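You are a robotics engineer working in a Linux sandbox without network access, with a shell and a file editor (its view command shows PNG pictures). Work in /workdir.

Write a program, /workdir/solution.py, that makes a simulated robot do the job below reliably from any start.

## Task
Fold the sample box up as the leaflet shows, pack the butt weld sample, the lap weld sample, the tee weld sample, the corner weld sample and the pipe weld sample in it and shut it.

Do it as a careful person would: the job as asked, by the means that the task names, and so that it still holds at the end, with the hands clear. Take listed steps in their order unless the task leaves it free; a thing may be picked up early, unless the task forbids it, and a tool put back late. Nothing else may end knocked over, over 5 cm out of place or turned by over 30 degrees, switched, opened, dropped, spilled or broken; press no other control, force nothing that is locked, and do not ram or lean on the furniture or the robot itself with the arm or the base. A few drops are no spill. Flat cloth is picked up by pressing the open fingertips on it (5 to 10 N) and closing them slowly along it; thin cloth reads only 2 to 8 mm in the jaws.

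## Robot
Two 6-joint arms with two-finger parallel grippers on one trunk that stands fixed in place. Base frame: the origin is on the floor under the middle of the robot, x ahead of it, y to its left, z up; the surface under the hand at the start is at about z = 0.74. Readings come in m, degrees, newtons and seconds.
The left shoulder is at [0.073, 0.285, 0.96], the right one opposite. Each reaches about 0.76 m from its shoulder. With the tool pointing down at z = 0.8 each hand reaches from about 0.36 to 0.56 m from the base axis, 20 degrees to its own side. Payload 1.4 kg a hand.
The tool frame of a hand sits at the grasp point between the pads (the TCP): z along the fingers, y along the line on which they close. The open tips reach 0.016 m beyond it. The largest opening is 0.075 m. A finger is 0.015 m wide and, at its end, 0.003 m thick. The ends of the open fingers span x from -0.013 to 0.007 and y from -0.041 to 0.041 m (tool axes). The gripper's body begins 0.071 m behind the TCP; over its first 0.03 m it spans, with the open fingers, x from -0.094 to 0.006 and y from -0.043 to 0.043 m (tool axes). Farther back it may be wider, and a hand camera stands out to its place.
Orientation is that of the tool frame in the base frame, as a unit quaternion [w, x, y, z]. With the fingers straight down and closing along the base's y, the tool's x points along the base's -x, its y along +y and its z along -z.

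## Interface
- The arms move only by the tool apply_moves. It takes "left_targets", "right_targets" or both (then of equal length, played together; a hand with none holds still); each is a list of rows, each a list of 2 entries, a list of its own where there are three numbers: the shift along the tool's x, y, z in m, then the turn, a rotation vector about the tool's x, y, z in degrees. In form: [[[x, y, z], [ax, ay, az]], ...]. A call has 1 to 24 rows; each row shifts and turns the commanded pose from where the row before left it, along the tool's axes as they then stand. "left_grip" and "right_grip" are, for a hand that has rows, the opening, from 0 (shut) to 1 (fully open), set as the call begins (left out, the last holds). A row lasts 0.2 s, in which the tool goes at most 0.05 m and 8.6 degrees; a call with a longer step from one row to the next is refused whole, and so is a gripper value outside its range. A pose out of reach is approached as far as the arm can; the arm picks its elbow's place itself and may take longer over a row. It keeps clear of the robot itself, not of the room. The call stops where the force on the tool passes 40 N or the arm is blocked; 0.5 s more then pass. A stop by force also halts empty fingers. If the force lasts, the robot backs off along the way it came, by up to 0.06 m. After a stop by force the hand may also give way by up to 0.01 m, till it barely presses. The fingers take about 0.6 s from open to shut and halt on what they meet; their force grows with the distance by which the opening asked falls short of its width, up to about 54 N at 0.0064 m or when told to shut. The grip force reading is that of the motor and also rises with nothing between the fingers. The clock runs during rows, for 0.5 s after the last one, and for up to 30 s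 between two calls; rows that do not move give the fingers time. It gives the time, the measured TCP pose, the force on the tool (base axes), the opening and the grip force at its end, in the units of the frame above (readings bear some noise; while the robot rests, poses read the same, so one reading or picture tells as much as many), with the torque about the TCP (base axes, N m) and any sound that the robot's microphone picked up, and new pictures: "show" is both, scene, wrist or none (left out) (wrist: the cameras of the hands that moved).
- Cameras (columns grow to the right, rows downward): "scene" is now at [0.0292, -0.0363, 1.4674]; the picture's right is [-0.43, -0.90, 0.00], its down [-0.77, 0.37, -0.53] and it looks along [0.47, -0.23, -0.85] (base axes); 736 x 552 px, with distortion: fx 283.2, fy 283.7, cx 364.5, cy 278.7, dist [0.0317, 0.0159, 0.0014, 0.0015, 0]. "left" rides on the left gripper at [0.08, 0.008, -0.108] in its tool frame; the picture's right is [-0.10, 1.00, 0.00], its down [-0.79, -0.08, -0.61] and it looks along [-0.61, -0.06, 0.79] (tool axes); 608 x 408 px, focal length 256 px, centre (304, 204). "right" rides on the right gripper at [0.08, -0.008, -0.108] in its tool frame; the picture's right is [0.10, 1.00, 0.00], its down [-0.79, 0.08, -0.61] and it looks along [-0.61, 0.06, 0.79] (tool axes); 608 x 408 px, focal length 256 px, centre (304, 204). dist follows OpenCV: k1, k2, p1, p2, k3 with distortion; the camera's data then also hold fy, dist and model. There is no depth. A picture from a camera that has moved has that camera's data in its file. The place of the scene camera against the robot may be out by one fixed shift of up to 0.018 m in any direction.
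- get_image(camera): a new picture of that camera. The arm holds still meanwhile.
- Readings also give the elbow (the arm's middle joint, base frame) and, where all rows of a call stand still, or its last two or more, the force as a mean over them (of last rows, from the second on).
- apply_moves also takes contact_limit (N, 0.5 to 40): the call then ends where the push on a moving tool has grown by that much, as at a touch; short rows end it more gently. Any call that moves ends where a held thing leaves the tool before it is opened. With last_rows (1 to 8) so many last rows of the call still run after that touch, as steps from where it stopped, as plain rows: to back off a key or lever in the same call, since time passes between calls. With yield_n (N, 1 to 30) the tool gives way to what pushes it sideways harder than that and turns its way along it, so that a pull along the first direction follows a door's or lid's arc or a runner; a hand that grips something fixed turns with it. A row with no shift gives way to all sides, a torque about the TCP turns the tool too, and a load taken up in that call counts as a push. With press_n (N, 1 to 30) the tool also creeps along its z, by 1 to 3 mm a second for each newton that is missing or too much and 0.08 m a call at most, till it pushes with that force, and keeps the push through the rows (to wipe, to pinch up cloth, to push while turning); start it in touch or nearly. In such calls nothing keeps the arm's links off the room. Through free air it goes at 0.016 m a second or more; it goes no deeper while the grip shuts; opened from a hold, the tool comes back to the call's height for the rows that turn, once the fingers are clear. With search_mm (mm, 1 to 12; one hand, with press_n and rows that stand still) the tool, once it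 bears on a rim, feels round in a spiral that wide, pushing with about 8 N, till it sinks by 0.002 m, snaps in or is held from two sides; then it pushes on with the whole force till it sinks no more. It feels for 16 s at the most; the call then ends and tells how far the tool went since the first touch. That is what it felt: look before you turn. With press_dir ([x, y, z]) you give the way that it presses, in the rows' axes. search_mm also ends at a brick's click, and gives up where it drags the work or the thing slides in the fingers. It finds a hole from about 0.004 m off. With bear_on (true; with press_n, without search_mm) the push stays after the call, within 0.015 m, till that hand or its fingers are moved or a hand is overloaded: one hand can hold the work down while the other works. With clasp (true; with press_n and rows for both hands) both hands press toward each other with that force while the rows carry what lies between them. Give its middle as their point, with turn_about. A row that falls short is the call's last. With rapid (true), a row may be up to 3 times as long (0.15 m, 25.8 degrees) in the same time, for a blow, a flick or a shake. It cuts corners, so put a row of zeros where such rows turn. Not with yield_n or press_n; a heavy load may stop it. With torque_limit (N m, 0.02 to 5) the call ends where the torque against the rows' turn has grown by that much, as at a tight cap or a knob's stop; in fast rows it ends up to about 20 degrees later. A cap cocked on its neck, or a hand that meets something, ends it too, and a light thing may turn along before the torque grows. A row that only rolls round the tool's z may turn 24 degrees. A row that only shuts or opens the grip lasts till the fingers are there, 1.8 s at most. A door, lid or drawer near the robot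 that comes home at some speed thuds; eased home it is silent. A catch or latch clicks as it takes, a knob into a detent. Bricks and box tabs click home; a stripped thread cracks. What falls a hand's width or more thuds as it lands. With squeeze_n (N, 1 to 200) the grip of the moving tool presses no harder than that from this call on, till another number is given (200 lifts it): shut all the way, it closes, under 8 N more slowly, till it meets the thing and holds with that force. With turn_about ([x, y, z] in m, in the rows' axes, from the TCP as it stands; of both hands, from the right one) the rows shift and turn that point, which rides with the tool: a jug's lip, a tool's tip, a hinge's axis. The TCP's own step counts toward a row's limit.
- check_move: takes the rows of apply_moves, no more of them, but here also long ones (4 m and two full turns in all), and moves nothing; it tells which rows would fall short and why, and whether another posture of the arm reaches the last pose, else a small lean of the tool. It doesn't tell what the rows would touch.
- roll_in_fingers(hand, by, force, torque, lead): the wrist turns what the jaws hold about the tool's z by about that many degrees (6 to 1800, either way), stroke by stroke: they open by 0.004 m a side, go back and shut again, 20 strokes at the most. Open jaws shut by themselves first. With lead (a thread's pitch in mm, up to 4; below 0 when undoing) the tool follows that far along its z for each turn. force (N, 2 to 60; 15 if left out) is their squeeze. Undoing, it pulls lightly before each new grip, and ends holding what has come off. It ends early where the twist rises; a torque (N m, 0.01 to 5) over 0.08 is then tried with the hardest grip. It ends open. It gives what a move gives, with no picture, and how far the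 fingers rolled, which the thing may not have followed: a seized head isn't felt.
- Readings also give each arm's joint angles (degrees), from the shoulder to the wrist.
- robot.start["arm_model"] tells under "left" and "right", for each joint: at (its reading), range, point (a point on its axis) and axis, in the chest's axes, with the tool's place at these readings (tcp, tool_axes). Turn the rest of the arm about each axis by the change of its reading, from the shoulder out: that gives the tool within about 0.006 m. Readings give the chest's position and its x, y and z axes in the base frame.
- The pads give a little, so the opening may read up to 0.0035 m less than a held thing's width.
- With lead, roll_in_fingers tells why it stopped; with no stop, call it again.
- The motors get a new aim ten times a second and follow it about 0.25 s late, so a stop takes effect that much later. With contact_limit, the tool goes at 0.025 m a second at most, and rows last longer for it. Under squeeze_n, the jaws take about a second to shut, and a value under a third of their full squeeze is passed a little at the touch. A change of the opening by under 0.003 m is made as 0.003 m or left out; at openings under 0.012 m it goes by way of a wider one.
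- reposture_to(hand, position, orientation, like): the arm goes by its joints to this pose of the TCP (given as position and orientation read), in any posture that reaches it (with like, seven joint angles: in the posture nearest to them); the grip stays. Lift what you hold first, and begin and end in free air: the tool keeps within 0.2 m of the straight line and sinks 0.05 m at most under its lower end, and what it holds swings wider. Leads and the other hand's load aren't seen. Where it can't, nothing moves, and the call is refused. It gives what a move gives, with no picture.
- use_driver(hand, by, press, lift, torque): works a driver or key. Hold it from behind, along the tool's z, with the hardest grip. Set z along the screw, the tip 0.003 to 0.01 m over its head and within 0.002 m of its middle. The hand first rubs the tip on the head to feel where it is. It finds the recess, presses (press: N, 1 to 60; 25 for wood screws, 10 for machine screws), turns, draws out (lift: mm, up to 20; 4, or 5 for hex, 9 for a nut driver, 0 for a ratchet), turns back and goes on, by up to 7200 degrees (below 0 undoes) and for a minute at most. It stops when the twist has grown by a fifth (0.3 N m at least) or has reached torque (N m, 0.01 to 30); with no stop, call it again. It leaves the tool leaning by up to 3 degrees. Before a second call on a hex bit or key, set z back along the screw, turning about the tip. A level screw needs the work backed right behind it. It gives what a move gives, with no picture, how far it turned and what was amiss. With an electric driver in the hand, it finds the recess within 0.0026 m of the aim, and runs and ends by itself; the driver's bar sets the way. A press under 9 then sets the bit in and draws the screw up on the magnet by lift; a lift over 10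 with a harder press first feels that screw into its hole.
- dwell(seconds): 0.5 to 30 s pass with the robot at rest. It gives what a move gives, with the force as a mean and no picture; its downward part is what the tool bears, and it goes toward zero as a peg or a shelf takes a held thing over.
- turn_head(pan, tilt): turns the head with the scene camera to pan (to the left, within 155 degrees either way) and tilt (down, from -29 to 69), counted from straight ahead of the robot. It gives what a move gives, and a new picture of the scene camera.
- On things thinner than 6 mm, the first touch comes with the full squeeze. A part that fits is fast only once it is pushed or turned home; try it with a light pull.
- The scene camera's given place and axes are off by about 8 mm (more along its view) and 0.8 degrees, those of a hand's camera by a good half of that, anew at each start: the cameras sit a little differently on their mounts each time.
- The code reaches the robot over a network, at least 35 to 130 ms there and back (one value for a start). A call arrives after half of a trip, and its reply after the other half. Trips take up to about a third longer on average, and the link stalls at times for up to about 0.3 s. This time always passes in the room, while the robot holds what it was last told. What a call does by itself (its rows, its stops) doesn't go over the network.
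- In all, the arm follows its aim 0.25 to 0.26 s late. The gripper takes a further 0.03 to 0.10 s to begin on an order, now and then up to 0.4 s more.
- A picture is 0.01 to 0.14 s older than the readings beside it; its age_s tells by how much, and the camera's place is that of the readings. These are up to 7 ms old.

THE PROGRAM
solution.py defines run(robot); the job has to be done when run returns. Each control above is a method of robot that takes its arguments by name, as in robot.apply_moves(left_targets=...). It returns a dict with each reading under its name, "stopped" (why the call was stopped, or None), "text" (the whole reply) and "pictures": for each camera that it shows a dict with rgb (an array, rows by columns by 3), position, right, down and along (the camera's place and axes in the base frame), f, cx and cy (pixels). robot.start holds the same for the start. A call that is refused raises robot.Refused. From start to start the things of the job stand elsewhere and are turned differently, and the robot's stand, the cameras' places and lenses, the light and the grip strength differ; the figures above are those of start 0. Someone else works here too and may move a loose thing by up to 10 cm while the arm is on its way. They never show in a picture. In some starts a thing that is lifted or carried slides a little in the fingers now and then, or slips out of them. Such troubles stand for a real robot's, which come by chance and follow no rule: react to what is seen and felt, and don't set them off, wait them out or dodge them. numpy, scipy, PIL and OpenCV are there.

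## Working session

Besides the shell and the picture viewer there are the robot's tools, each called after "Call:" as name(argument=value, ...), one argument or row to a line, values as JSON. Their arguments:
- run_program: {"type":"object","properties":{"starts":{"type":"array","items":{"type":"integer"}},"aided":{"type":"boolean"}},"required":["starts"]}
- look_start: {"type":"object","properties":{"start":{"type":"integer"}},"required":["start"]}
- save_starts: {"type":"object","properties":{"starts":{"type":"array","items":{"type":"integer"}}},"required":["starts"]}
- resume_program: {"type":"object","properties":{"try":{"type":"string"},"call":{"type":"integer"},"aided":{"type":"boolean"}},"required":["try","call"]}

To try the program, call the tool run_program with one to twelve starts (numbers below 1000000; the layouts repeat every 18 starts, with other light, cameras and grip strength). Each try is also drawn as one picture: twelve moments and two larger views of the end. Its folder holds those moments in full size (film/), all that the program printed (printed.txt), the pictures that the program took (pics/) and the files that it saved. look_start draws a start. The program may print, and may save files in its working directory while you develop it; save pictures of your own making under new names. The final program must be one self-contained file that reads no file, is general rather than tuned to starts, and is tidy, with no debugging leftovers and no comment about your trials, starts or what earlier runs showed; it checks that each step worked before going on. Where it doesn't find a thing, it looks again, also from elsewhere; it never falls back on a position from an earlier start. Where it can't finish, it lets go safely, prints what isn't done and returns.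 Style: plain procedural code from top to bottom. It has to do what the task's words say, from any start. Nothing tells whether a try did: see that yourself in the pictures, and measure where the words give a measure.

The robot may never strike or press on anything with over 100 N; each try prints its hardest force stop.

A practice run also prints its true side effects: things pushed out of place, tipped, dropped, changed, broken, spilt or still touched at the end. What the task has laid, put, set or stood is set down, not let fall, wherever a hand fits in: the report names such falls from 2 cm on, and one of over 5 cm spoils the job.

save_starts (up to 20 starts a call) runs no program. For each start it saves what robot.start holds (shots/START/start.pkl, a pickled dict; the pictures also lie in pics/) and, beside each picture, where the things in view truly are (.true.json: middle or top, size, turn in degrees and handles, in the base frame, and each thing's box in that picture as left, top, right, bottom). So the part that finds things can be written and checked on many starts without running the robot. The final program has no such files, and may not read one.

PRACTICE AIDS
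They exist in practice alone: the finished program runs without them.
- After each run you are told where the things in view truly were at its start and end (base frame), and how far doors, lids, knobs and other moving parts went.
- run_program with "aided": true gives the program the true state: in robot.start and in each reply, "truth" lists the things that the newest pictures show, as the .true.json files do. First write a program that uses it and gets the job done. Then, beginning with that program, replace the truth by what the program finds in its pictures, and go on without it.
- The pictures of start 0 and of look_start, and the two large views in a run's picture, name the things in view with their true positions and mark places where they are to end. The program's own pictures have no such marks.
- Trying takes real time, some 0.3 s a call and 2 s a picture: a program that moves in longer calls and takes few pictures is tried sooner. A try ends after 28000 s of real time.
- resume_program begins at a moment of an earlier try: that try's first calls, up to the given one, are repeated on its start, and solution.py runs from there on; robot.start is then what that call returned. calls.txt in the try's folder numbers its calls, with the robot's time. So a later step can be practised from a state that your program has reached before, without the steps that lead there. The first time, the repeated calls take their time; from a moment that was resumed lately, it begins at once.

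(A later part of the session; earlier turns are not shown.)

```bash
cd /workdir/src; cat f_samples.py g_pick.py h_track.py
```

```text
def block(along, across, up):
    """Corners (m) of a block's foot and of its top."""
    ring = [(along[0], across[0]), (along[1], across[0]), (along[1], across[1]), (along[0], across[1])]
    return np.array([[(x, y, z) for x, y in ring] for z in up]) / 1000


def drum(radius, up):
    return np.array([[(radius * cd(a), radius * sd(a), z) for a in range(0, 360, 20)] for z in up]) / 1000


# Each sample as upright parts from the bottom up (x along its length), and the turn after which it looks the same.
SAMPLES = {
    "butt": ([block((-25, 25), (-14, 14), (0, 14)), block((-2.5, 2.5), (-11, 11), (15, 15))], 180),
    "lap": ([block((-24, 24), (-18, 18), (0, 7)), block((-6, 24), (-18, 18), (7, 15))], 360),
    "tee": ([block((-25, 25), (-18, 18), (0, 4)), block((-25, 25), (-2, 2), (4, 24))], 180),
    "corner": ([block((-25, 25), (-14, 14), (0, 4)), block((-25, 25), (10, 14), (4, 24))], 360),
    "pipe": ([drum(17, (0, 24)), drum(13, (24, 24))], 1)}
PLATE = 0.01


def steel_in(cam, span):
    """From 1 where the picture is dark and grey like a sample to -1 elsewhere; span is a sample's length in pixels."""
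    red = cv2.GaussianBlur(cam["rgb"][..., 0].astype(np.float32), (0, 0), 0.7)
    shade = red / (cv2.morphologyEx(red, cv2.MORPH_CLOSE, np.ones((int(1.4 * span) | 1,) * 2)) + 1)
    grey = np.maximum((0.27 - cam["tint"]) / 0.08, (0.38 - shade) / 0.1)
    steel = np.clip(np.minimum((0.77 - shade) / 0.1, grey), -1, 1)
    disc = cv2.getStructuringElement(cv2.MORPH_ELLIPSE, (max(3, int(span / 8) | 1),) * 2)
    return cv2.morphologyEx(cv2.morphologyEx(steel, cv2.MORPH_CLOSE, disc), cv2.MORPH_OPEN, disc)


def fit_sample(cam, near, reach):
    """The sample whose outline and edges best suit the picture within reach (m) of a place: its kind, foot, yaw and the fit's quality."""
    foot = np.array([near[0], near[1], TABLE + PLATE / 2])
    scale = cam["f"] / ((foot - cam["position"]) @ cam["along"])
    half, slack = int(0.05 * scale), int(reach * scale) + 1
    middle = project(cam, foot + 0.01 * UP)[0].round()
    steel, light, tint = (cv2.getRectSubPix(image, (2 * (half + slack) + 1,) * 2, tuple(middle)) for image in (steel_in(cam, 0.05 * scale), cam["log"], cam["tint"]))
    edges = np.tanh(np.linalg.norm(np.gradient(cv2.GaussianBlur(light, (0, 0), 0.8)) + np.gradient(0.5 * tint), axis=0) / 0.06)
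    window = np.dstack([steel, cv2.GaussianBlur(edges, (0, 0), 0.8)]).astype(np.float32)
    rim = cv2.getStructuringElement(cv2.MORPH_ELLIPSE, (2 * max(2, round(0.005 * scale)) + 1,) * 2)

    def trial(kind, yaw):
        faces = np.zeros((2 * half + 1,) * 2, np.uint8)
        for k, part in enumerate(SAMPLES[kind][0]):
            pixels = np.int32(16 * (project(cam, foot + part @ rot(UP, yaw).T) - middle + half))
            cv2.fillConvexPoly(faces, cv2.convexHull(pixels), 2 * k + 1, shift=4)
            cv2.fillConvexPoly(faces, pixels[len(pixels) // 2:], 2 * k + 2, shift=4)
        body, lines = faces > 0, faces > cv2.erode(faces, np.ones((3, 3)))
        ring = (cv2.dilate(faces, rim) > 0) & ~body
        plain = (body | ring) & ~lines
        template = np.dstack([0.35 * (body / body.sum() - ring / ring.sum()), lines / lines.sum() - plain / plain.sum()])
        _, quality, _, corner = cv2.minMaxLoc(cv2.matchTemplate(window, template.astype(np.float32), cv2.TM_CCORR))
        return quality, kind, yaw, corner

    quality, kind, yaw, corner = max(trial(kind, yaw) for kind in SAMPLES for yaw in range(0, SAMPLES[kind][1], 6))
    pixel = project(cam, foot + 0.01 * UP)[0] + corner - slack
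    around = project(cam, on_plane(cam, pixel, foot[2] + 0.01) + [[0.034 * cd(a), 0.034 * sd(a), -0.008] for a in range(0, 360, 10)])
    rise = PLATE * np.clip(2 * np.mean(map_coordinates(cam["tint"], around.T[::-1], order=0, mode="nearest") < 0.22) - 0.3, 0, 1)
    return dict(kind=kind, foot=on_plane(cam, pixel, TABLE + rise + 0.01)[0] - 0.01 * UP, yaw=yaw, quality=quality)


def spot_samples(cam):
    """All samples that stand out in this picture of the hand's camera."""
    steel = from_above(cam, steel_in(cam, 0.05 * cam["f"] / (cam["position"][2] - TABLE)) + 1, TABLE + 0.015)
    blobs = cv2.GaussianBlur(steel, (0, 0), 3) - cv2.GaussianBlur(steel, (0, 0), 10)
    peaks = np.argwhere((blobs > 0.55) & (blobs == cv2.dilate(blobs, np.ones((15, 15)))))
    found = []
    for x, y in CORNER + CELL * peaks:
        column, row = project(cam, [x, y, TABLE + 0.015])[0]
        in_clear = 12 < column < 596 and 10 < row < (165 if 90 < column < 520 else 300)
        if in_clear and 0.17 < x < 0.9 and y > S["table_edge"]:
            found.append(fit_sample(cam, (x, y), 0.02))
    return [sample for sample in found if sample["quality"] > 0.42 and sample["foot"][1] > S["table_edge"]]


def map_ground(cam):
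    """Note where this picture shows wood or card and where the light plate, and how far the table reaches to the right."""
    warm = (cam["tint"] > 0.33) & (cam["tint"] < 0.8)
    light = (cam["tint"] < 0.2) & (cam["rgb"][..., 0] > 0.65 * np.median(cam["rgb"][..., 0][warm]))
    S["wood"] |= from_above(cam, warm.astype(np.uint8)) > 0
    S["plate"] |= from_above(cam, light.astype(np.uint8), TABLE + PLATE) > 0
    band = S["wood"][round((0.2 - CORNER[0]) / CELL):round((0.7 - CORNER[0]) / CELL)]
    S["table_edge"] = CORNER[1] + CELL * np.argmax(band.sum(0) > 25)


def leaning(tip, heading, tilt, back=0):
    """An aim with the jaws closing level, the fingers leaning toward heading and their lowest corner at tip."""
    ahead = np.array([cd(heading), sd(heading), 0])
    R = axes(ahead * sd(tilt) - UP * cd(tilt), -ahead)
    return np.asarray(tip) - R @ (TIP + [0.005, 0, back]), R


def sweep_for_samples(heading):
    """Look over the table with the right hand's camera, going outward along heading. Gives the samples, the clearest first."""
    cams = []
    for reach, height, tilt in ((0.22, 0.98, 0), (0.32, 0.96, 7), (0.44, 0.94, 16), (0.54, 0.93, 28)):
        tip = [0.06 + max(reach * cd(heading), 0.2), -0.3 + reach * sd(heading), height]
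        r = go(right=leaning(tip, heading, tilt), grips={"right": 1}, show="wrist", rest=3)
        prepare(r["pictures"]["right"])
        cams.append(hand_camera("right", r))
        map_ground(cams[-1])
    found = []
    for sample in sorted((sample for cam in cams for sample in spot_samples(cam)), key=lambda sample: -sample["quality"]):
        if all(apart(sample["foot"], other["foot"]) > 0.035 for other in found):
            found.append(sample)
    return found


def apart(a, b):
    return np.hypot(a[0] - b[0], a[1] - b[1])


def hand_balls(opening):
    """Balls (x, y, z, radius) in the tool's frame that stand for the fingers, and those for the rest of the right hand."""
    slices = ((0.014, -0.009, 0.003), (0.002, -0.023, 0.006), (-0.014, -0.039, 0.01), (-0.034, -0.058, 0.016), (-0.056, -0.082, 0.026))
    fingers = [(x, side * (opening + thick) / 2, z, thick / 2) for z, front, thick in slices for x in np.linspace(front, 0.005 - thick / 2, 5) for side in (-1, 1)]
    body = [(x, y, -0.087, 0.016) for x in np.linspace(-0.08, -0.008, 4) for y in np.linspace(-0.033, 0.033, 4)]
    body += [(-0.044, 0, z, 0.04) for z in (-0.125, -0.165)] + [(0.08, -0.008, -0.108, 0.022), (0.04, -0.005, -0.108, 0.01)]
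    return np.array(fingers), np.array(body)


def box_points(frame, angles):
    """Points all over the box's panels."""
    points = []
    for name in PANELS:
        corners = outline(name, angles)
        rim = np.concatenate([np.linspace(a, b, int(np.linalg.norm(b - a) / 0.012) + 2) for a, b in zip(corners, np.roll(corners, 1, 0))])
        points += [rim, rim[::2] * 0.66 + corners.mean(0) * 0.34, rim[::4] * 0.3 + corners.mean(0) * 0.7]
    return frame[0] + np.concatenate(points) @ frame[1].T


def obstacles(near, spare):
    """Balls that stand for the raised parts of the box near a place and for all loose samples but one."""
    points = box_points(S["frame"], S["angles"])
    balls = [(*p, 0.003) for p in points if p[2] > TABLE + 0.012 and apart(p, near) < 0.25]
    balls += [(*(other["foot"] + [s * cd(other["yaw"]), s * sd(other["yaw"]), 0.008]), 0.021)
              for other in S["samples"] if other is not spare for s in (-0.011, 0.011)]
    return np.array(balls + [(0, 0, 0, 0)])


def clearance(pose, opening, balls):
    """How far the right hand stays from these balls, the table, the side wall and the robot's platform."""
    fingers, body = hand_balls(opening)
    hand = np.vstack([fingers, body])
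    centres = pose[0] + hand[:, :3] @ pose[1].T
    (x, y, z), radii = centres.T, hand[:, 3]
    return min((cdist(centres, balls[:, :3]) - radii[:, None] - balls[:, 3]).min(), (z - radii)[len(fingers):].min() - TABLE,
               (y - radii).min() - S["table_edge"] + 0.035, (np.maximum(x - 0.16, z - 0.865) - radii).min())


def bearing(point):
    return np.degrees(np.arctan2(point[1] + 0.3, point[0] - 0.06))


def tip_on(foot, heading, tilt, short=0):
    """Where the fingers' lowest corner goes so that the pads lie about the middle of a sample."""
    return foot - (0.011 - 0.00024 * tilt + short) * np.array([cd(heading), sd(heading), 0])


def plan_grip(sample, liked=None, spare=None):
    """The best way to take a sample: heading, tilt, how far short of its middle, the opening, and what speaks against it."""
    balls, plans = obstacles(sample["foot"], spare or sample), []
    for heading in sample["yaw"] + np.arange(0, 360, 10):
        askew = 0 if sample["kind"] == "pipe" else abs((heading - sample["yaw"] + 90) % 180 - 90)
        opening = 0.058 if askew < 15 else 0.073
        for tilt, short in ((4, 0), (12, 0), (20, 0), (28, 0), (35, 0), (41, 0), (45, 0), (45, 0.01), (47, 0.018), (47, 0.026)):
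            pose = leaning(tip_on(sample["foot"], heading, tilt, short), heading, tilt)
            room = margin("right", *pose)
            if room > 1 and margin("right", pose[0] - 0.07 * pose[1][:, 2], pose[1]) > 1:
                cost = abs(tilt - 20) / 50 + min(askew / 20, 1 + (90 - askew) / 20) + 50 * short + max(0, 10 - room) / 15
                cost += 200 * max(0, 0.01 - clearance(pose, opening, balls)) + abs((heading - bearing(sample["foot"]) + 180) % 360 - 180) / 400
                plans.append((heading, tilt, short, opening, cost + (0 if liked is None else 0.3 * (1 - cd(heading - liked)))))
    if not plans:
        raise RuntimeError("a sample lies out of reach")
    return min(plans, key=lambda plan: plan[-1])


def travel(goal, height=0.9):
    """Aims that take the right hand up to height, across and over to goal."""
    (p, R, _), (q, Q) = S["aim"]["right"], goal[:2]
    p, q = np.r_[p[:2], max(p[2], height)], np.r_[q[:2], max(q[2], height)]
    return [(p, R), (q, Q), goal]


def look_at(sample, heading, tilt):
    """Hover over a sample and measure it anew. Tells whether it is still there."""
    tip = tip_on(sample["foot"], heading, tilt)
    for extra in range(0, 60, 5):
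        pose = leaning(tip + 0.02 * UP, heading, min(tilt + extra, 50), 0.07 + max(0, tilt + extra - 50) / 300)
        if margin("right", *pose) > 3:
            break
    near = apart(pose[0], S["aim"]["right"][0]) < 0.12 and sample["foot"][1] < S["frame"][0][1] - 0.38
    r = go(right=pose if near else travel(pose), grips={"right": 1}, show="wrist", rest=3)
    prepare(r["pictures"]["right"])
    seen = fit_sample(hand_camera("right", r), sample["foot"], 0.028)
    if seen["quality"] > 0.4:
        sample.update(seen)
    return seen["quality"] > 0.4


def pick(sample):
    """Take a sample and lift it a little. Gives the hold's tilt, width and shortfall, or None where the sample is not there."""
    heading, tilt, *_ = plan_grip(sample)
    for _ in range(4):
        before, liked = sample["foot"], heading
        if not look_at(sample, heading, tilt):
            return None
        heading, tilt, short, opening, _ = plan_grip(sample, liked)
        if apart(before, sample["foot"]) < 0.006 and cd(heading - liked) > cd(25):
            break
    tip = tip_on(sample["foot"], heading, tilt, short)
    go(right=leaning(tip + 0.012 * UP, heading, tilt, 0.03), grips={"right": opening / 0.075}, step=0.025, rest=1)
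    go(right=[leaning(tip + 0.01 * UP, heading, tilt), leaning(tip - 0.002 * UP, heading, tilt)], step=0.007)
    p, R = true_pose("right")
    if (p + R @ TIP)[2] > tip[2] + 0.013:
        return None
    go(right=leaning(tip - 0.001 * UP, heading, tilt), grips={"right": 0}, squeeze_n=45, rest=6)
    go(right=leaning(tip + 0.025 * UP, heading, tilt), step=0.01)
    return dict(tilt=tilt, width=S["last"]["right_width"], short=short, heading=heading) if holding() else None


def holding():
    return S["last"]["right_width"] > 0.0015


def set_down(hold, foot, heading, tilt, height):
    """Carry what the right hand holds at this height to foot, set it down and let go."""
    tip = tip_on(np.asarray(foot), heading, tilt, hold["short"])
    go(right=travel(leaning(tip + (height - tip[2]) * UP, heading, tilt), height), step=0.03, rest=0)
    go(right=leaning(tip + 0.012 * UP, heading, tilt), step=0.015, rest=1)
    if not holding():
        raise RuntimeError("the sample slipped out")
    go(right=leaning(tip - 0.002 * UP, heading, tilt), step=0.005)
    go(right=leaning(tip, heading, tilt), grips={"right": min(1, (S["last"]["right_width"] + 0.011) / 0.075)}, rest=3)
    go(right=[leaning(tip + 0.03 * UP, heading, tilt), leaning(tip + 0.085 * UP, heading, tilt)], step=0.02, rest=0)


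def distance_to(mask):
    return CELL * cv2.distanceTransform((~mask).astype(np.uint8), cv2.DIST_L2, 5)


def room_from_blank(places):
    """For each cell of the table, how far it is from the flat blank at any of these places."""
    swept = np.zeros(CELLS, np.uint8)
    for origin, B in map(frame_of, places):
        for name in PANELS:
            cv2.fillPoly(swept, [np.int32(((origin + outline(name, {}) @ B.T)[:, :2] - CORNER)[:, ::-1] / CELL)], 1)
    return distance_to(swept > 0)


def cell_of(point):
    return tuple(np.round((np.asarray(point)[:2] - CORNER) / CELL).astype(int))


def free_spot(sample, room):
    """A level place near the right arm that is clear of the blank, the wall and the other samples."""
    x, y = CORNER[:, None, None] + CELL * np.indices(CELLS)
    wood, plate = (distance_to(cv2.morphologyEx(S[key].astype(np.uint8), cv2.MORPH_CLOSE, np.ones((5, 5))) == 0) for key in ("wood", "plate"))
    crowd = np.min([np.hypot(x - other["foot"][0], y - other["foot"][1]) for other in S["samples"] if other is not sample] + [np.ones(CELLS)], axis=0)
    lacks = (0.034 - np.maximum(wood, plate), 0.056 - room, 0.072 - crowd, S["table_edge"] + 0.055 - y, 0.27 - x, np.hypot(x - 0.06, y + 0.3) - 0.52)
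    cost = 30 * np.maximum(lacks, 0).sum(0) + 0.3 * np.hypot(x - sample["foot"][0], y - sample["foot"][1]) - np.minimum(crowd, 0.1)
    cell = np.unravel_index(cost.argmin(), CELLS)
    return np.array([x[cell], y[cell], TABLE + PLATE * (plate[cell] > wood[cell])])


def set_aside(sample, hold, room, height):
    """Put the held sample down on a free spot, lying so that it is easy to take again."""
    foot = free_spot(sample, room)
    heading, tilt, *_ = plan_grip(dict(sample, foot=foot, kind="pipe"), spare=sample)
    set_down(hold, foot, heading, max(tilt, min(hold["tilt"], 35) - 8), height)
    sample.update(foot=foot, yaw=sample["yaw"] + heading - hold["heading"])


SIDES = ("far side", "near side")
# Poses from which a hand's camera overlooks the box: the tip (m) in the box's frame, the fingers' way and the camera's side.
OUTLOOKS = {"left": [((0, 0.05, 0.15), (0, 0, -1), (0, 1, 0)), ((-0.03, 0.06, 0.16), (0, 0, -1), (-1, 0, 0)), ((0.02, 0.1, 0.14), (0, -0.3, -1), (-0.5, 1, 0))],
            "right": [((-0.085, -0.16, 0.17), (0.27, 0, -1), (-1, 0, 0)), ((0, -0.22, 0.2), (0, 0.1, -1), (0, -1, 0)), ((-0.06, -0.2, 0.17), (0.2, 0.2, -1), (-1, -1, 0))]}


def see_box(hand, free):
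    """Measure the box's place, and the angles that free gives ranges for, in this hand's newest picture. Tells whether that worked."""
    prepare(S["last"]["pictures"][hand])
    cam, angles = hand_camera(hand, S["last"]), dict(S["angles"])
    steady = [name for name in PANELS if not any(name in carried_by(loose) for loose in free)]
    frame = slide_to_fit(cam, S["frame"], angles, 0.021, 6, steady)
    for name, (low, high) in free.items():
        angles[name] = swing_to_fit(cam, frame, angles, name, low, high)
    names = list(free) + [name for name in SIDES if name not in free and angles.get(name, 0) > 25]
    frame, angles, spread, _ = refine(cam, frame, angles, [0.005, 0.005, 0.002, 0.7, 0.7, 2], names, (0.003, 0.002, 0.0012))
    strength, mean = agreement(cam, frame, angles)
    if strength < 60 or mean < 0.3 or max(spread[:2]) > 0.002 or any(agreement(cam, frame, angles, carried_by(name))[0] < 3 for name in free):
        return False
    S["frame"], S["angles"] = frame_of(place_of(frame)), angles
    return True


def raised(hand, height=0.88):
    p, R, _ = S["aim"][hand]
    return np.r_[p[:2], max(p[2], height)], R


def overlook(hand, free):
    """Look at the box from one outlook after the other, till it is measured."""
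    for outlook in OUTLOOKS[hand]:
        go(**{hand: [raised(hand), at(*outlook)]}, show="wrist", rest=3)
        if see_box(hand, free):
            return True
    return False


def look(hand, free):
    """Measure the box in the hand's newest picture, else from elsewhere."""
    if not (hand in S["last"].get("pictures", {}) and see_box(hand, free) or overlook(hand, free)):
        raise RuntimeError("the box is not where it was")


def park(*hands):
    go(**{hand: [raised(hand), PARK[hand]] for hand in hands}, rest=0)


def let_go():
    """Open both hands where they stand, draw them back and park them."""
    for hand in HANDS:
        for stage in range(3):
            try:
                resync(hand)
                p, R, _ = S["aim"][hand]
                if stage == 0:
                    go(**{hand: (p, R)}, grips={hand: np.clip(S["last"][hand + "_width"] / 0.075 + 0.15, 0.3, 1)}, rest=3)
                elif stage == 1 and p[2] < 0.9:
                    go(**{hand: (p - 0.05 * R[:, 2] + 0.02 * UP, R)}, step=0.015, rest=0)
                elif stage == 2:
                    park(hand)
            except (RuntimeError, S["robot"].Refused):
                pass


def find_box(hand, free):
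    """Seek the box all over the table with the scene camera, then measure it from near."""
    park(*HANDS)
    frame = box_in_scene(scene_camera(), 0.2)
    if frame is not None:
        S["frame"] = frame_of(place_of(frame))
    if not overlook(hand, free):
        raise RuntimeError("the box was not found")


def see_to(what, act, done, hand="left", free={}, tries=4):
    """Act till the step is done. After a mishap, let go and find the box again."""
    lost = False
    for _ in range(tries):
        try:
            if lost:
                find_box(hand, free)
            lost = False
            if not done():
                act()
            if done():
                return
        except (RuntimeError, S["robot"].Refused) as mishap:
            print(f"{what}: {mishap}")
            lost = True
            let_go()
    raise RuntimeError(f"could not {what}")


def off_place(place, shift, turn):
    now = place_of(S["frame"])
    return apart(now, place) > shift or abs(now[2] - place[2]) > turn


def drag_fingers(height, press=0, pull=np.zeros((2, 3))):
    """Aims for the shut left hand on the base and the shut right hand on the lid."""
    origin, B = S["frame"]
    aims = {}
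    for hand, spot, R, force in zip(HANDS, ((0, 0.02), (0.02, -0.2)), (DOWN, axes([0, 0.25, -1], [0, -1, 0])), pull - press * UP):
        aims[hand] = origin + B @ [*spot, height] - R @ TIP, R, np.r_[force, np.cross(R @ TIP, force)]
    return aims


def drag(place):
    """Press both shut hands on the card and slide it to this place."""
    start = place_of(S["frame"])
    for height in (0.15, 0.015):
        go(**{hand: [raised(hand), aim] if height > 0.1 else aim for hand, aim in drag_fingers(height).items()}, grips=dict.fromkeys(HANDS, 0), squeeze_n=20, rest=0)
    go(**drag_fingers(CARD - 0.002), step=0.006, rest=0)
    go(**drag_fingers(CARD, 5))
    began = np.array([true_pose(hand)[0] - aim[0] for hand, aim in drag_fingers(CARD).items()])
    tracks = {hand: [] for hand in HANDS}
    for share in np.linspace(0, 1, int(max(apart(start, place) / 0.01, abs(start[2] - place[2]) / 2.5)) + 2)[1:]:
        S["frame"] = frame_of(start + share * (place - start))
        for hand, aim in drag_fingers(CARD, 5).items():
            tracks[hand].append(aim)
    play(tracks)
    pull = np.zeros((2, 3))
    for _ in range(4):
        lag = (began - [true_pose(hand)[0] - aim[0] for hand, aim in drag_fingers(CARD).items()]) * [1, 1, 0]
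        if abs(lag).max() < 0.002:
            break
        pull = np.clip(pull + 110 * lag, -4, 4)
        go(**drag_fingers(CARD, 5, pull))
    go(**{hand: (true_pose(hand)[0] + 0.002 * UP, S["aim"][hand][1]) for hand in HANDS}, rest=1)
    go(**drag_fingers(0.13), rest=0)
    park("right")
    if not overlook("left", {}):
        raise RuntimeError("the box is not where it was")


def bring_to(place, shift=0.018, turn=7):
    """Drag the box to this place where it stands too far from it."""
    for _ in range(3):
        if off_place(place, shift, turn):
            drag(np.array(place))
    if off_place(place, shift + 0.006, turn + 2):
        raise RuntimeError("the box would not slide")
```

```bash
cd /workdir/src; cat i_fold.py j_pack.py x2.py dev.py w.py
```

```text
# Where the box is to stand (x, y, yaw) so that the arms reach well.
FLAT_PLACE, NEAR_PLACE, WORK_PLACE = (0.32, 0.14, 0), (0.362, 0.145, 0), (0.335, 0.135, 0)
FAR_WING_PLACE, NEAR_WING_PLACE, PACK_PLACE = (0.358, 0.14, -8), (0.362, 0.14, 4), (0.34, 0.125, 0)
EARS = ("far back ear", "near back ear", "far front ear", "near front ear")
SET_TIME = 4


def angle(name):
    return S["angles"].get(name, 0)


def on_panel(name, angles, point, heading, camera, back=0, moment=0):
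    """An aim that has the panel between the jaws: the tip at a point of the flat blank (mm), the fingers along heading."""
    R, t = folded(name, angles)
    Z = np.array([cd(heading), sd(heading), 0])
    tip = np.r_[np.array(point) / 1000, CARD / 2] - back * Z
    p, tool, wrench = at(R @ tip + t, R @ Z, R @ np.cross(UP, Z) * camera)
    return p, tool, wrench + np.r_[0, 0, 0, S["frame"][1] @ R @ np.cross(crease(name)[1], UP) * moment]


def pinch(hand, aim, squeeze):
    go(**{hand: aim}, grips={hand: 0}, squeeze_n=squeeze, rest=4)
    if not 0.0004 < S["last"][hand + "_width"] < 0.012:
        raise RuntimeError("the fingers missed the card")


def side_lean(name, tilt):
    return 0 if name == "far side" else 0.75 * max(0, tilt - 20)


def straddle(name, inside, tilt, width, press=0, z=CARD, outer=0):
    """The inner fingertip on the base, inside (m) from the crease; the outer finger beyond the side's edge."""
    hinge, out = crease(name)
    Z, X, lean = out * sd(tilt) - UP * cd(tilt), np.array([0, 1.0, 0]), side_lean(name, tilt)
    Z, X = Z * cd(lean) - X * sd(lean), X * cd(lean) + Z * sd(lean)
    side = -np.sign(axes(Z, X)[:, 1] @ out)
    p, R, wrench = at(hinge * [1, 1, 0] - out * inside + UP * z, Z, X, [0, 0, -press], np.array([-0.002, side * (width / 2 + 0.001), 0.016]))
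    return p, R, wrench + np.r_[-outer * UP, np.cross(R @ [-0.002, -side * width / 2, 0.016], -outer * UP)]


def side_grip(name, hand, bend, lean=0, back=0, moment=0):
    m, h = (1 if name == "far side" else -1), (1 if hand == "left" else -1)
    return on_panel(name, {name: bend}, (104 * m, 0), 90 + 90 * m + lean * m * h, -m * h, back, moment)


def lever_side(name):
    """Clamp the side's edge against a fingertip that bears on the base, and rock the hand to bend the side up.
    Tells whether the side came up so far that the hand now holds it by its faces."""
    def stance_of(bend):
        return min(0.025, 0.069 - 0.0535 * cd(bend)), 0.0535 * sd(bend)

    def width(tilt):
        return inside * cd(tilt) + np.sqrt(max(0.0535 ** 2 - (rise + inside * sd(tilt)) ** 2, 0)) - 0.001

    go(left=[raised("left", 0.86), straddle(name, 0.015, -2, 0.075, z=0.085)], grips={"left": 1}, show="wrist", rest=3)
    look("left", {name: (max(angle(name) - 10, 0), angle(name) + 10)})
    (inside, rise), top = stance_of(angle(name)), 43
    go(left=[straddle(name, inside, -2, 0.075, z=0.07), straddle(name, inside, -2, 0.075, z=0.01)], step=0.02)
    go(left=straddle(name, inside, -2, 0.075, z=-0.003), step=0.005)
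    go(left=straddle(name, inside, -2, 0.075, 17, z=0, outer=2), step=0.02)
    play({"left": between(S["aim"]["left"], straddle(name, inside, -2, width(0), 17, outer=1), 3)}, grips={"left": 0}, squeeze_n=11, rest=3)
    play({"left": [straddle(name, inside, tilt, width(tilt), 17) for tilt in np.arange(5.5, top + 1, 7.5)]}, rest=0)
    if angle(name) > 15 and S["last"]["left_width"] < 0.035:
        pinch("left", side_grip(name, "left", 125, side_lean(name, 35)), 40)
        return True
    shift = np.clip(NEAR_PLACE[0] - S["frame"][0][0], 0, 0.015) if name == "near side" else 0
    p, R, wrench = straddle(name, inside, top, 0.075, 3)
    go(left=(p + [shift, 0, 0], R, wrench), grips={"left": 1}, rest=1)
    go(left=[(p + [shift, 0, 0.03] + S["frame"][1] @ crease(name)[1] * 0.01, R), straddle(name, 0.015, 0, 0.075, z=0.12)], show="wrist")
    look("left", {name: (0, 80)})
    return False


def pinch_side(name, hand, lean):
    go(**{hand: [raised(hand), side_grip(name, hand, 88, lean, 0.08)]}, grips={hand: 0.8}, show="wrist", rest=3)
    see_box(hand, {name: (angle(name) - 15, angle(name) + 15)})
    p, R, _ = side_grip(name, hand, 88, lean)
    go(**{hand: (p + S["frame"][1] @ crease(name)[1] * 0.025 * cd(angle(name)), R)}, step=0.02)
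    pinch(hand, (p, R), 40)


def overfold_side(name, hand, lean, start):
    """Bend the held side far past upright and give the crease time to set."""
    go(**{hand: [side_grip(name, hand, a, lean, moment=max(a - 90, 0) / 130) for a in np.linspace(start, 146 - lean / 16, 5)[1:]]})
    S["robot"].dwell(seconds=SET_TIME)
    go(**{hand: [side_grip(name, hand, a, lean) for a in np.linspace(145, 88, 4)[1:]]})


def leave_side(name, hand, place, lean=0):
    """Carry the box by the held side to this place, let go and look."""
    S["frame"] = frame_of(place)
    go(**{hand: side_grip(name, hand, 86, lean)}, step=0.015)
    go(**{hand: side_grip(name, hand, 86, lean)}, grips={hand: 0.45}, rest=2)
    go(**{hand: side_grip(name, hand, 86, lean, 0.085)}, show="wrist")
    S["angles"][name] = 80
    look(hand, {name: (35, 100)})


def fold_far_side():
    name = "far side"
    if angle(name) > 45:
        bring_to(WORK_PLACE, 0.04, 10)
        pinch_side(name, "left", 0)
        overfold_side(name, "left", 0, 90)
    else:
        bring_to(FLAT_PLACE, 0.022 if angle(name) > 5 else 0.012, 9 if angle(name) > 5 else 4)
        if not lever_side(name):
            return
        overfold_side(name, "left", 0, 120)
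    leave_side(name, "left", NEAR_PLACE)


def fold_near_side():
    name = "near side"
    if angle(name) <= 45:
        bring_to(NEAR_PLACE, 0.022, 9)
        if lever_side(name):
            leave_side(name, "left", WORK_PLACE)
        return
    bring_to(WORK_PLACE, 0.015)
    park("left")
    pinch_side(name, "right", 33)
    overfold_side(name, "right", 33, 90)
    leave_side(name, "right", WORK_PLACE, 33)


def ear_grip(name, bend, back=0, side=87):
    m, n = (1 if "far" in name else -1), (1 if "front" in name else -1)
    return on_panel(name, {PANELS[name][0]: side, name: bend}, (121 * m, 114 * n), 90 + 90 * m, -n, back, max(bend - 90, 0) / 300)


def fold_ears():
    """Hold the blank down by its lid and bend in each ear that still stands out."""
    bring_to(WORK_PLACE)
    tip, Z, X = np.array([0, -0.25, 0.005]), [0, sd(30), -cd(30)], [0, -1, 0]
    go(right=[raised("right"), at(tip + 0.12 * UP, Z, X), at(tip + 0.012 * UP, Z, X)], grips={"right": 1}, rest=1)
    go(right=at(tip - 0.002 * UP, Z, X), step=0.006, rest=1)
    go(right=at(tip, Z, X, -14 * UP))
    if not overlook("left", {}):
        raise RuntimeError("the box is not where it was")
    for name in EARS:
        if angle(name) < 74:
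            first = max(angle(name), 15)
            p, R = ear_grip(name, angle(name), 0, angle(PANELS[name][0]))[0], ear_grip(name, first)[1]
            go(left=(p + 0.055 * UP, R), grips={"left": 0.7}, rest=0)
            go(left=(p, R), step=0.02)
            pinch("left", ear_grip(name, first), 30)
            go(left=[ear_grip(name, a) for a in np.linspace(first, 145, 12)[1:]], turn=8.3)
            S["robot"].dwell(seconds=SET_TIME)
            go(left=[ear_grip(name, a) for a in np.linspace(145, 88, 5)[1:]], turn=8.3, rest=1)
            go(left=ear_grip(name, 88), grips={"left": 0.3}, rest=2)
            go(left=ear_grip(name, 88, 0.06), show="wrist")
            look("left", {name: (0, 110)})
    go(right=at(tip + 0.05 * UP, Z, X), rest=0)
    park("right")


def tipped(pose, name, bend, press=0):
    """The aim carried along as the box is tipped about the crease of this wall."""
    origin, B = S["frame"]
    hinge, out = crease(name)
    turn, pivot = rot(B @ np.cross(UP, out), bend), origin + B @ hinge
    return pivot + turn @ (pose[0] - pivot), turn @ pose[1], np.r_[-press * UP, 0, 0, 0]


def tip_box(grip, wall, top):
    """Tip the held box onto this wall, so that the table bends its crease."""
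    go(left=[tipped(grip, wall, a, 2) for a in np.linspace(0, top, 9)[1:]])
    S["robot"].dwell(seconds=SET_TIME)
    go(left=[tipped(grip, wall, a) for a in np.linspace(top, 0, 9)[1:]])


def raise_front_wall():
    def grip(bend, back=0):
        return on_panel("far side", {"far side": bend}, (110, 30), 158, -1, back)

    bring_to(WORK_PLACE)
    go(left=[raised("left", 0.85), grip(angle("far side"), 0.07)], grips={"left": 0.5}, rest=0)
    go(left=grip(angle("far side")), step=0.02)
    pinch("left", grip(88), 60)
    tip_box(grip(88), "front wall", 76)
    go(left=grip(88), grips={"left": 0.4}, rest=2)
    go(left=grip(88, 0.07), show="wrist")
    look("left", {"front wall": (0, 80)})


def astride(tip, tilt, width, force=(0, 0, 0)):
    """The left hand with its jaws along v: the leading fingertip at (v, z) in mm, the fingers pointing back by tilt."""
    return at(np.r_[0, tip] / 1000, [0, -sd(tilt), -cd(tilt)], [-1, 0, 0], force, np.array([-0.002, -width / 2, 0.016]))


def on_inner_wall(front, fold, reach, tilt, push):
    """The leading fingertip on the inner wall's outer face, reach (mm) from the base along the card."""
    top = min(0.6 * fold, 90)
    R, t = folded("inner wall", {"front wall": front, "wall top": top, "inner wall": fold - top})
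    tip = R @ [0, 0.074 + reach / 1000, -0.001] + t
    return astride(1000 * tip[1:], tilt, 0.05, push * R[:, 2] if np.isscalar(push) else push)


def near_grip(bend, back=0, press=0):
    p, R, _ = on_panel("near side", {"near side": bend}, (-110, -8), 30, -1, back)
    return p, R, np.r_[-press * UP, 0, 0, 0]


# The inner wall's way over the ears: its bend, the finger's place on it (mm), the hand's tilt and its push (N).
ROLL = ((25, 96, 35, (0, -2, -1)), (50, 95, 20, (0, -2, -2.5)), (75, 93, 5, (0, -1, -4)), (100, 91, 0, (0, 0, -4)),
        (120, 91, 0, (0, 1, -4)), (140, 91, 0, (0, 2, -4)), (160, 93, 0, (0, 3, -3)))
ROLLED = {"front wall": 88, "wall top": 80, "inner wall": 100, "far front ear": 89, "near front ear": 89}


def roll_front_wall():
    """Hold the near side; push the front wall up, roll the inner wall over the ears and press its tabs home."""
    bring_to(WORK_PLACE)
    go(right=[raised("right"), near_grip(angle("near side"), 0.07)], left=[raised("left"), astride((190, 120), 45, 0.05)], grips={"right": 0.5, "left": 0.67}, rest=0)
    go(right=near_grip(angle("near side")), step=0.02)
    pinch("right", near_grip(91, 0, 1), 60)
    go(right=near_grip(91, 0, 6))
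    first = angle("front wall") - 7
    go(left=[astride((190, 55), 45, 0.05), on_inner_wall(first, 0, 96, 45, 0)], rest=0)
    go(left=[on_inner_wall(a, 0, 96, 45, 1) for a in np.linspace(first + 8, 86, 6)], step=0.015)
    for fold, reach, tilt, push in ROLL:
        go(left=on_inner_wall(88, fold, reach, tilt, push), step=0.006, turn=4)
    go(left=astride((50, 11), -8, 0.05, (0, 3, 0)), step=0.005, turn=3)
    go(left=astride((62, 11), -8, 0.016), grips={"left": 0}, squeeze_n=60, step=0.01, rest=7)
    go(left=astride((66, 13), 0, 0.009), step=0.005, turn=3)
    for height, opening in ((13, 0.125), (6, 0.125), (8, 0.17), (8, 0.3)):
        go(left=astride((66, height), 0, 0.009), grips={"left": opening}, step=0.002, rest=4)
    go(left=astride((70, 100), 0, 0), right=near_grip(91, 0, 1))
    go(right=near_grip(90), grips={"right": 0.4}, rest=2)
    go(right=near_grip(90, 0.08), rest=0)
    park("right")
    S["angles"].update(ROLLED)
    look_at_front()


def look_at_front():
    go(left=astride((70, 105), 0, 0), grips={"left": 0.5}, show="wrist")
    look("left", {"front wall": (55, 95), "wall top": (20, 95), "inner wall": (20, 110)})


def seat_tabs():
    """Grip the double wall lightly and slide down it, so that the tabs go into their slots."""
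    go(left=astride((55, 100), 0, 0.03), grips={"left": 0.4}, rest=0)
    go(left=astride((55, 28), 0, 0.03), step=0.02)
    go(left=astride((70, 28), 0, 0), grips={"left": 0}, squeeze_n=18, rest=6)
    for height in (22, 12):
        if S["clicks"] < 2:
            go(left=astride((70, height), 0, 0, -21 * UP), step=0.003)
    go(left=true_pose("left"))
    go(left=S["aim"]["left"], grips={"left": 0.3})
    look_at_front()


def lock_front_wall():
    if angle("wall top") + angle("inner wall") < 150:
        S["clicks"] = 0
        roll_front_wall()
    if angle("wall top") + angle("inner wall") >= 150 and S["clicks"] < 2:
        seat_tabs()


def holder(bend=89, back=0, press=0):
    p, R, _ = on_panel("near side", {"near side": bend}, (-112, 15), -32, 1, back)
    return p, R, np.r_[-press * UP, 0, 0, 0]


def take_hold():
    """Grip the near side with the left hand, unless it does so already."""
    if not 0.0004 < S["last"]["left_width"] < 0.008:
        bring_to(WORK_PLACE, 0.045, 14)
        go(left=[raised("left"), holder(back=0.07)], grips={"left": 0.5}, rest=0)
        go(left=holder(), step=0.02)
        pinch("left", holder(), 60)


def carry(place):
    take_hold()
    S["frame"] = frame_of(place)
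    go(left=holder(), step=0.015, rest=1)
    go(left=holder(press=6))


def look_at_lid(free):
    if not overlook("right", free):
        raise RuntimeError("the lid was not seen")


def raise_back_wall():
    carry((0.335, 0.145, 0))
    tip_box(holder(), "back wall", 66)
    carry(FAR_WING_PLACE)
    S["angles"]["back wall"] = 25
    look_at_lid({"back wall": (0, 60)})


def wing_grip(name, bend, back=0):
    m = 1 if name == "far wing" else -1
    return on_panel(name, {**S["angles"], name: bend}, (116 * m, -222), 95 + 5 * m, m, back, bend / 900)


def fold_wing(name):
    place, first = (FAR_WING_PLACE, 10) if name == "far wing" else (NEAR_WING_PLACE, 38)
    if off_place(place, 0.008, 4) or S["last"]["left_width"] > 0.008:
        carry(place)
        look_at_lid({"back wall": (0, 60)})
    first = max(first, angle(name))
    p, R = wing_grip(name, angle(name))[0], wing_grip(name, first)[1]
    go(right=[(p - 0.07 * R[:, 2] + 0.04 * UP, R), (p - 0.06 * R[:, 2], R)], grips={"right": 0.7}, rest=0)
    go(right=(p, R), step=0.02)
    pinch("right", wing_grip(name, first), 40)
    go(right=[wing_grip(name, a) for a in np.linspace(first, 152, 12)[1:]], turn=8.3)
    S["robot"].dwell(seconds=SET_TIME)
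    go(right=[wing_grip(name, a) for a in np.linspace(152, 90, 5)[1:]], turn=8.3, rest=1)
    go(right=wing_grip(name, 90), grips={"right": 0.3}, rest=2)
    go(right=wing_grip(name, 90, 0.08), rest=0)
    S["angles"][name] = 86
    look_at_lid({"back wall": (0, 60), name: (0, 110)})


def flap_grip(bend, back=0):
    return on_panel("flap", {**S["angles"], "lid": angle("lid") - bend / 8, "flap": bend}, (0, -282), 62, 1, back, bend / 900)


def fold_flap():
    if off_place(NEAR_WING_PLACE, 0.008, 4) or S["last"]["left_width"] > 0.008:
        carry(NEAR_WING_PLACE)
        look_at_lid({"back wall": (0, 60)})
    first, top = angle("flap"), 108 + angle("flap") / 4
    p, R, _ = flap_grip(first, 0.07)
    go(right=[(p + 0.05 * UP, R), (p, R)], grips={"right": 0.7}, rest=0)
    go(right=flap_grip(first), step=0.02)
    pinch("right", flap_grip(first), 40)
    go(right=[flap_grip(a) for a in np.linspace(first, top, 10)[1:]], turn=8.3)
    S["robot"].dwell(seconds=SET_TIME)
    go(right=[flap_grip(a) for a in np.linspace(top, 0.6 * top, 4)[1:]], turn=8.3, rest=1)
    go(right=flap_grip(0.6 * top), grips={"right": 0.4}, rest=2)
    go(right=flap_grip(0.6 * top, 0.07), rest=0)
    S["angles"]["flap"] = 60
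    look_at_lid({"back wall": (0, 60), "flap": (0, 100)})


def release_box(place):
    carry(place)
    go(left=holder(), rest=1)
    go(left=holder(), grips={"left": 0.35}, rest=2)
    go(left=holder(back=0.08), rest=0)
    park("left")
    look_at_lid({"back wall": (0, 60)})


def fold_box():
    for name, act in zip(SIDES, (fold_far_side, fold_near_side)):
        see_to(f"fold the {name}", act, lambda: angle(name) >= 76, free={name: (0, 100)}, tries=10)
    see_to("fold the ears", fold_ears, lambda: min(map(angle, EARS)) >= 74, free={name: (0, 110) for name in EARS})
    see_to("raise the front wall", raise_front_wall, lambda: angle("front wall") >= 28, free={"front wall": (0, 80)})
    see_to("lock the front wall", lock_front_wall, lambda: S["clicks"] >= 2 and angle("wall top") + angle("inner wall") >= 165,
           free={"front wall": (20, 95), "wall top": (0, 95), "inner wall": (0, 110)}, tries=6)
    lid = {"back wall": (0, 60)}
    see_to("raise the back wall", raise_back_wall, lambda: angle("back wall") >= 17, "right", lid)
    for name in ("far wing", "near wing"):
        see_to(f"fold the {name}", lambda: fold_wing(name), lambda: angle(name) >= 79, "right", {**lid, name: (0, 110)})
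    see_to("fold the flap", fold_flap, lambda: angle("flap") >= 48, "right", {**lid, "flap": (0, 100)})


def blank_room():
    """How far each cell is from all places that the flat blank takes or passes."""
    start = place_of(S["frame"])
    return room_from_blank([start + share * (FLAT_PLACE - start) for share in np.linspace(0, 1, 7)] + [NEAR_PLACE, WORK_PLACE, (0.335, 0.125, 0), (0.362, 0.135, 0)])


def find_samples(count):
    """Note the loose samples, looking in more directions where some are missing."""
    found = []
    for heading in (0, -22, 25, 55):
        for sample in sweep_for_samples(heading) if len(found) < count and (heading >= 0 or S["table_edge"] < -0.52) else []:
            if is_loose(sample) and all(apart(sample["foot"], other["foot"]) > 0.035 for other in found):
                found.append(sample)
    S["samples"] = sorted(found, key=lambda sample: -sample["quality"])[:count]


def is_loose(sample):
    """Whether this may be a sample that is yet to be packed, and not a part of the other things on the table."""
    u, v, _ = S["frame"][1].T @ (sample["foot"] - S["frame"][0])
    packed = angle("front wall") > 60 and abs(u) < 0.095 and abs(v) < 0.08
    return not packed and (sample["foot"][1] < S["sample_side"] or S["bare"][cell_of(sample["foot"])] > 0.015)


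def clear_the_way():
    """Set aside every sample that lies on the blank or where it is to go."""
    room = blank_room()
    for _ in range(12):
        in_way = [sample for sample in S["samples"] if room[cell_of(sample["foot"])] < 0.04]
        if not in_way:
            return park("right")
        sample = min(in_way, key=lambda sample: sample["foot"][1])
        try:
            hold = pick(sample)
            if hold:
                set_aside(sample, hold, room, 0.79)
                continue
        except (RuntimeError, S["robot"].Refused) as mishap:
            print(f"set a sample aside: {mishap}")
        put_back()
        find_samples(5)
    raise RuntimeError("could not clear the blank")


def put_back():
    """Lower whatever the right hand still holds till it rests, then let go."""
    if holding() and S["last"]["right_finger_force"] > 10:
        p, R = true_pose("right")
        try:
            go(right=(np.r_[p[:2], TABLE + 0.014], R), step=0.01, contact_limit=12)
        except (RuntimeError, S["robot"].Refused):
            pass
    let_go()


def prepare_table():
    cam = scene_camera()
    map_ground(cam)
    S["bare"], S["sample_side"] = distance_to(~S["wood"]), S["frame"][0][1] - 0.17
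    find_samples(5)


def run(robot):
    begin(robot)
    robot.turn_head(pan=0, tilt=65)
    park(*HANDS)
    calibrate(); state('cal')
    prepare_table()
    clear_the_way(); show_samples()
    fold_box()


import pickle, os, sys, io, traceback


class Tape:
    def __init__(self, robot, resume):
        self.robot, self.Refused, self.n, self.old = robot, robot.Refused, 0, []
        self.start = robot.start
        if resume:
            self.out, sys.stdout = sys.stdout, io.StringIO()
            self.start, old = pickle.load(open(f"/workdir/runs/{resume[0]}/tape.pkl", "rb"))
            self.old = old[:resume[1]]
        self.calls = []

    def __getattr__(self, name):
        def call(**k):
            self.n += 1
            if self.n <= len(self.old):
                was, r = self.old[self.n - 1]
                assert was == name, (self.n, was, name)
                if self.n == len(self.old):
                    sys.stdout = self.out
                    print("=========== resumed at", self.n)
            else:
                try:
                    r = getattr(self.robot, name)(**k)
                except self.Refused as e:
                    r = str(e)
            self.calls.append((name, r))
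            if isinstance(r, str):
                print("!! refused", r[:150])
                raise self.Refused(r)
            if r.get("stopped") or "out of reach" in r["text"]:
                print("!!", self.n, r["stopped"], [l[:160] for l in r["text"].split("\n") if "out of reach" in l])
            if r.get("heard"):
                print("heard", self.n, r["heard"])
            if r.get("truth"):
                TRUTH.update({short(t["name"]): dict(t, call=self.n) for t in r["truth"]})
            r = dict(r)
            if r.get("pictures"):
                r["pictures"] = {k: dict(c) for k, c in r["pictures"].items()}
            return r
        return call


TRUTH = {}


def short(name):
    return name.replace("sample box ", "").replace("left", "far").replace("right", "near").replace("lid flap", "flap").replace("lid wing", "wing").replace(" weld sample", "")


def true_place():
    t = TRUTH["sample box"]
    yaw = t["yaw"] % 360 - 180
    if "lid" in TRUTH and TRUTH["lid"]["call"] == t["call"] and abs(TRUTH.get("back wall", {}).get("now", 9)) < 3:
        d = np.array(TRUTH["lid"]["centre"]) - t["centre"]
        yaw += ((np.degrees(np.arctan2(d[1], d[0])) + 90 - yaw + 180) % 360 - 180) * 0.7
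    return np.array([t["centre"][0], t["centre"][1], yaw])


def abbr(n):
    return n.replace('far ', 'F').replace('near ', 'N').replace(' wall', 'W').replace('front ear', 'fe').replace('back ear', 'be').replace('wall ', '')


def state(tag, hands=()):
    r = S["last"]
    out = f"[{tag}] #{S['robot'].n} t={r['time_s']:.0f}"
    if "frame" in S:
        p = place_of(S["frame"])
        out += f" box=({1000 * p[0]:.0f},{1000 * p[1]:.0f},{p[2]:.1f})"
        if "sample box" in TRUTH:
            d = p - true_place()
            out += f" err=({1000 * d[0]:.0f},{1000 * d[1]:.0f},{d[2]:.1f})" + (f" TILT{TRUTH['sample box']['tilt']}" if TRUTH['sample box']['tilt'] > 1 else "")
    for n in PANELS:
        a, t = S["angles"].get(n, 0), TRUTH.get(n, {}).get("now")
        if abs(a) > 2 or (t and abs(t) > 2):
            out += f" {abbr(n)}={a:.0f}" + (f"/{t:.0f}" if t is not None and abs(t - a) > 2.5 else "")
    for h in hands:
        o, B = S["frame"]
        p, R = true_pose(h)
        cp, cR, _ = S["aim"][h]
        out += f"\n      {h[0]} tip={np.round(B.T @ (p + R @ TIP - o) * 1000, 1)} aim={np.round(B.T @ (cp + cR @ TIP - o) * 1000)} rot={np.round(B.T @ np.degrees(Rot.from_matrix(R @ cR.T).as_rotvec()), 1)} F={np.round(B.T @ r[h + '_wrist_force'], 1)} w={r[h + '_width']} m={margin(h, cp, cR):.0f}"
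    print(out)


def sample_text(s):
    out = f"{s['kind']}({1000 * s['foot'][0]:.0f},{1000 * s['foot'][1]:.0f},{1000 * s['foot'][2] - 740:.0f},y{s['yaw'] % 180:.0f},q{s['quality']:.2f})"
    known = [(apart(TRUTH[n]["centre"], s["foot"]), n) for n in SAMPLES if n in TRUTH]
    if known:
        d, n = min(known)
        out += f"~{n[:3] if n != s['kind'] else ''}{1000 * d:.0f}"
    return out


def show_samples():
    print("  samples", f"edge {S['table_edge']:.3f}", *map(sample_text, S["samples"]))


def spy(name, after):
    inner = globals().get(name)
    if inner is None:
        return

    def outer(*a, **k):
        r = inner(*a, **k)
        after(r, *a, **k)
        return r
    globals()[name] = outer


def spy_agreement(r, cam, frame, angles, only=None):
    if only is None:
        S["q"] = r


spy("agreement", spy_agreement)
spy("see_box", lambda r, hand, free: state(f"{hand[0]} {'ok' if r else 'BAD'} {S['q'][0]:.0f}/{S['q'][1]:.2f}"))
spy("pick", lambda r, sample: print(f"  pick #{S['robot'].n}", sample_text(sample), r and {k: round(float(v), 4) for k, v in r.items()}))
spy("set_down", lambda r, hold, foot, heading, tilt, height: print(f"  down #{S['robot'].n}", np.round(foot, 3), round(heading), round(tilt)))
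spy("drag", lambda r, place: print("  dragged to", place))
spy("find_samples", lambda r, count: show_samples())
job = run


def run(robot):
    tape = Tape(robot, RESUME)
    try:
        job(tape)
    except Exception:
        traceback.print_exc(file=sys.stdout)
    finally:
        if tape.n <= len(tape.old) and tape.old:
            print(sys.stdout.getvalue()[-1500:], file=tape.out)
        pickle.dump((tape.start, tape.calls), open("tape.pkl", "wb"))
        pickle.dump({k: v for k, v in S.items() if k in ("errors", "scene_fix")}, open("cal.pkl", "wb"))
import sys,glob,pickle,json,time,os
sys.path.insert(0,'/workdir/dev')
from tp import tape,shots,sheet,bgr,label
for f in sorted(glob.glob('/workdir/src/[a-n]_*.py')): exec(compile(open(f).read(),f,'exec'))
exec(open('/workdir/dev/err9.py').read())
def things(r=None):
    return {t["name"].replace("sample box ", "").replace("left","far").replace("right","near").replace("lid flap","flap").replace("lid wing","wing"): t for t in (r or S["last"]).get("truth", [])}
def true_frame(r=None):
    T = things(r); t = T["sample box"]; yaw = t["yaw"] - 180
    if "lid" in T and abs(T.get("back wall", {}).get("now", 9)) < 3:
        d = np.array(T["lid"]["centre"]) - t["centre"]
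        yaw = (yaw + ((np.degrees(np.arctan2(d[1], d[0])) + 90 - yaw + 180) % 360 - 180) * 0.7)
    return np.array([t["centre"][0], t["centre"][1], 0.74]), rot(UP, yaw)
def start(s):
    st=pickle.load(open(f'/workdir/shots/{s}/start.pkl','rb')); st['truth']=json.load(open(f'/workdir/shots/{s}/pics/000_scene.true.json'))['things']
    return st
def truth_states(run):
    st,calls=tape(run); ang={}; out={}; fr=None
    for i,(n,r) in enumerate(calls):
        if isinstance(r,dict) and r.get('pictures'):
            T=things(r); ang.update({n:t['now'] for n,t in T.items() if n in PANELS and 'now' in t})
            if 'sample box' in T: fr=true_frame(r)
            out[i+1]=(r,fr,dict(ang))
    return out
COL={0:(0,0,255),1:(255,0,255),2:(255,0,0),3:(0,255,0),4:(255,255,0)}
def draw(cam,frame,angles,k=1.2,tag=''):
    im=cv2.resize(bgr(cam),None,fx=k,fy=k,interpolation=cv2.INTER_CUBIC)
    sc=scan_marks(cam,frame,angles,0.002)
    for p,l,c in zip(sc['pixels'],sc['look'],sc['clear']):
        if c: cv2.circle(im,tuple(np.int32(((p+0.5)*k-0.5)*16)),18,COL[l],-1,cv2.LINE_AA,4)
    return label(im,tag)
def camera(r,k):
    c=prepare(r['pictures'][k])
    return c if k=='scene' else hand_camera(k,r)
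def diff(f,fr):
    d=1000*(f[0]-fr[0]); w=np.degrees(Rot.from_matrix(f[1]@fr[1].T).as_rotvec())
    return f"{d[0]:5.1f}{d[1]:6.1f}{d[2]:5.1f} y{w[2]:4.1f}"
```

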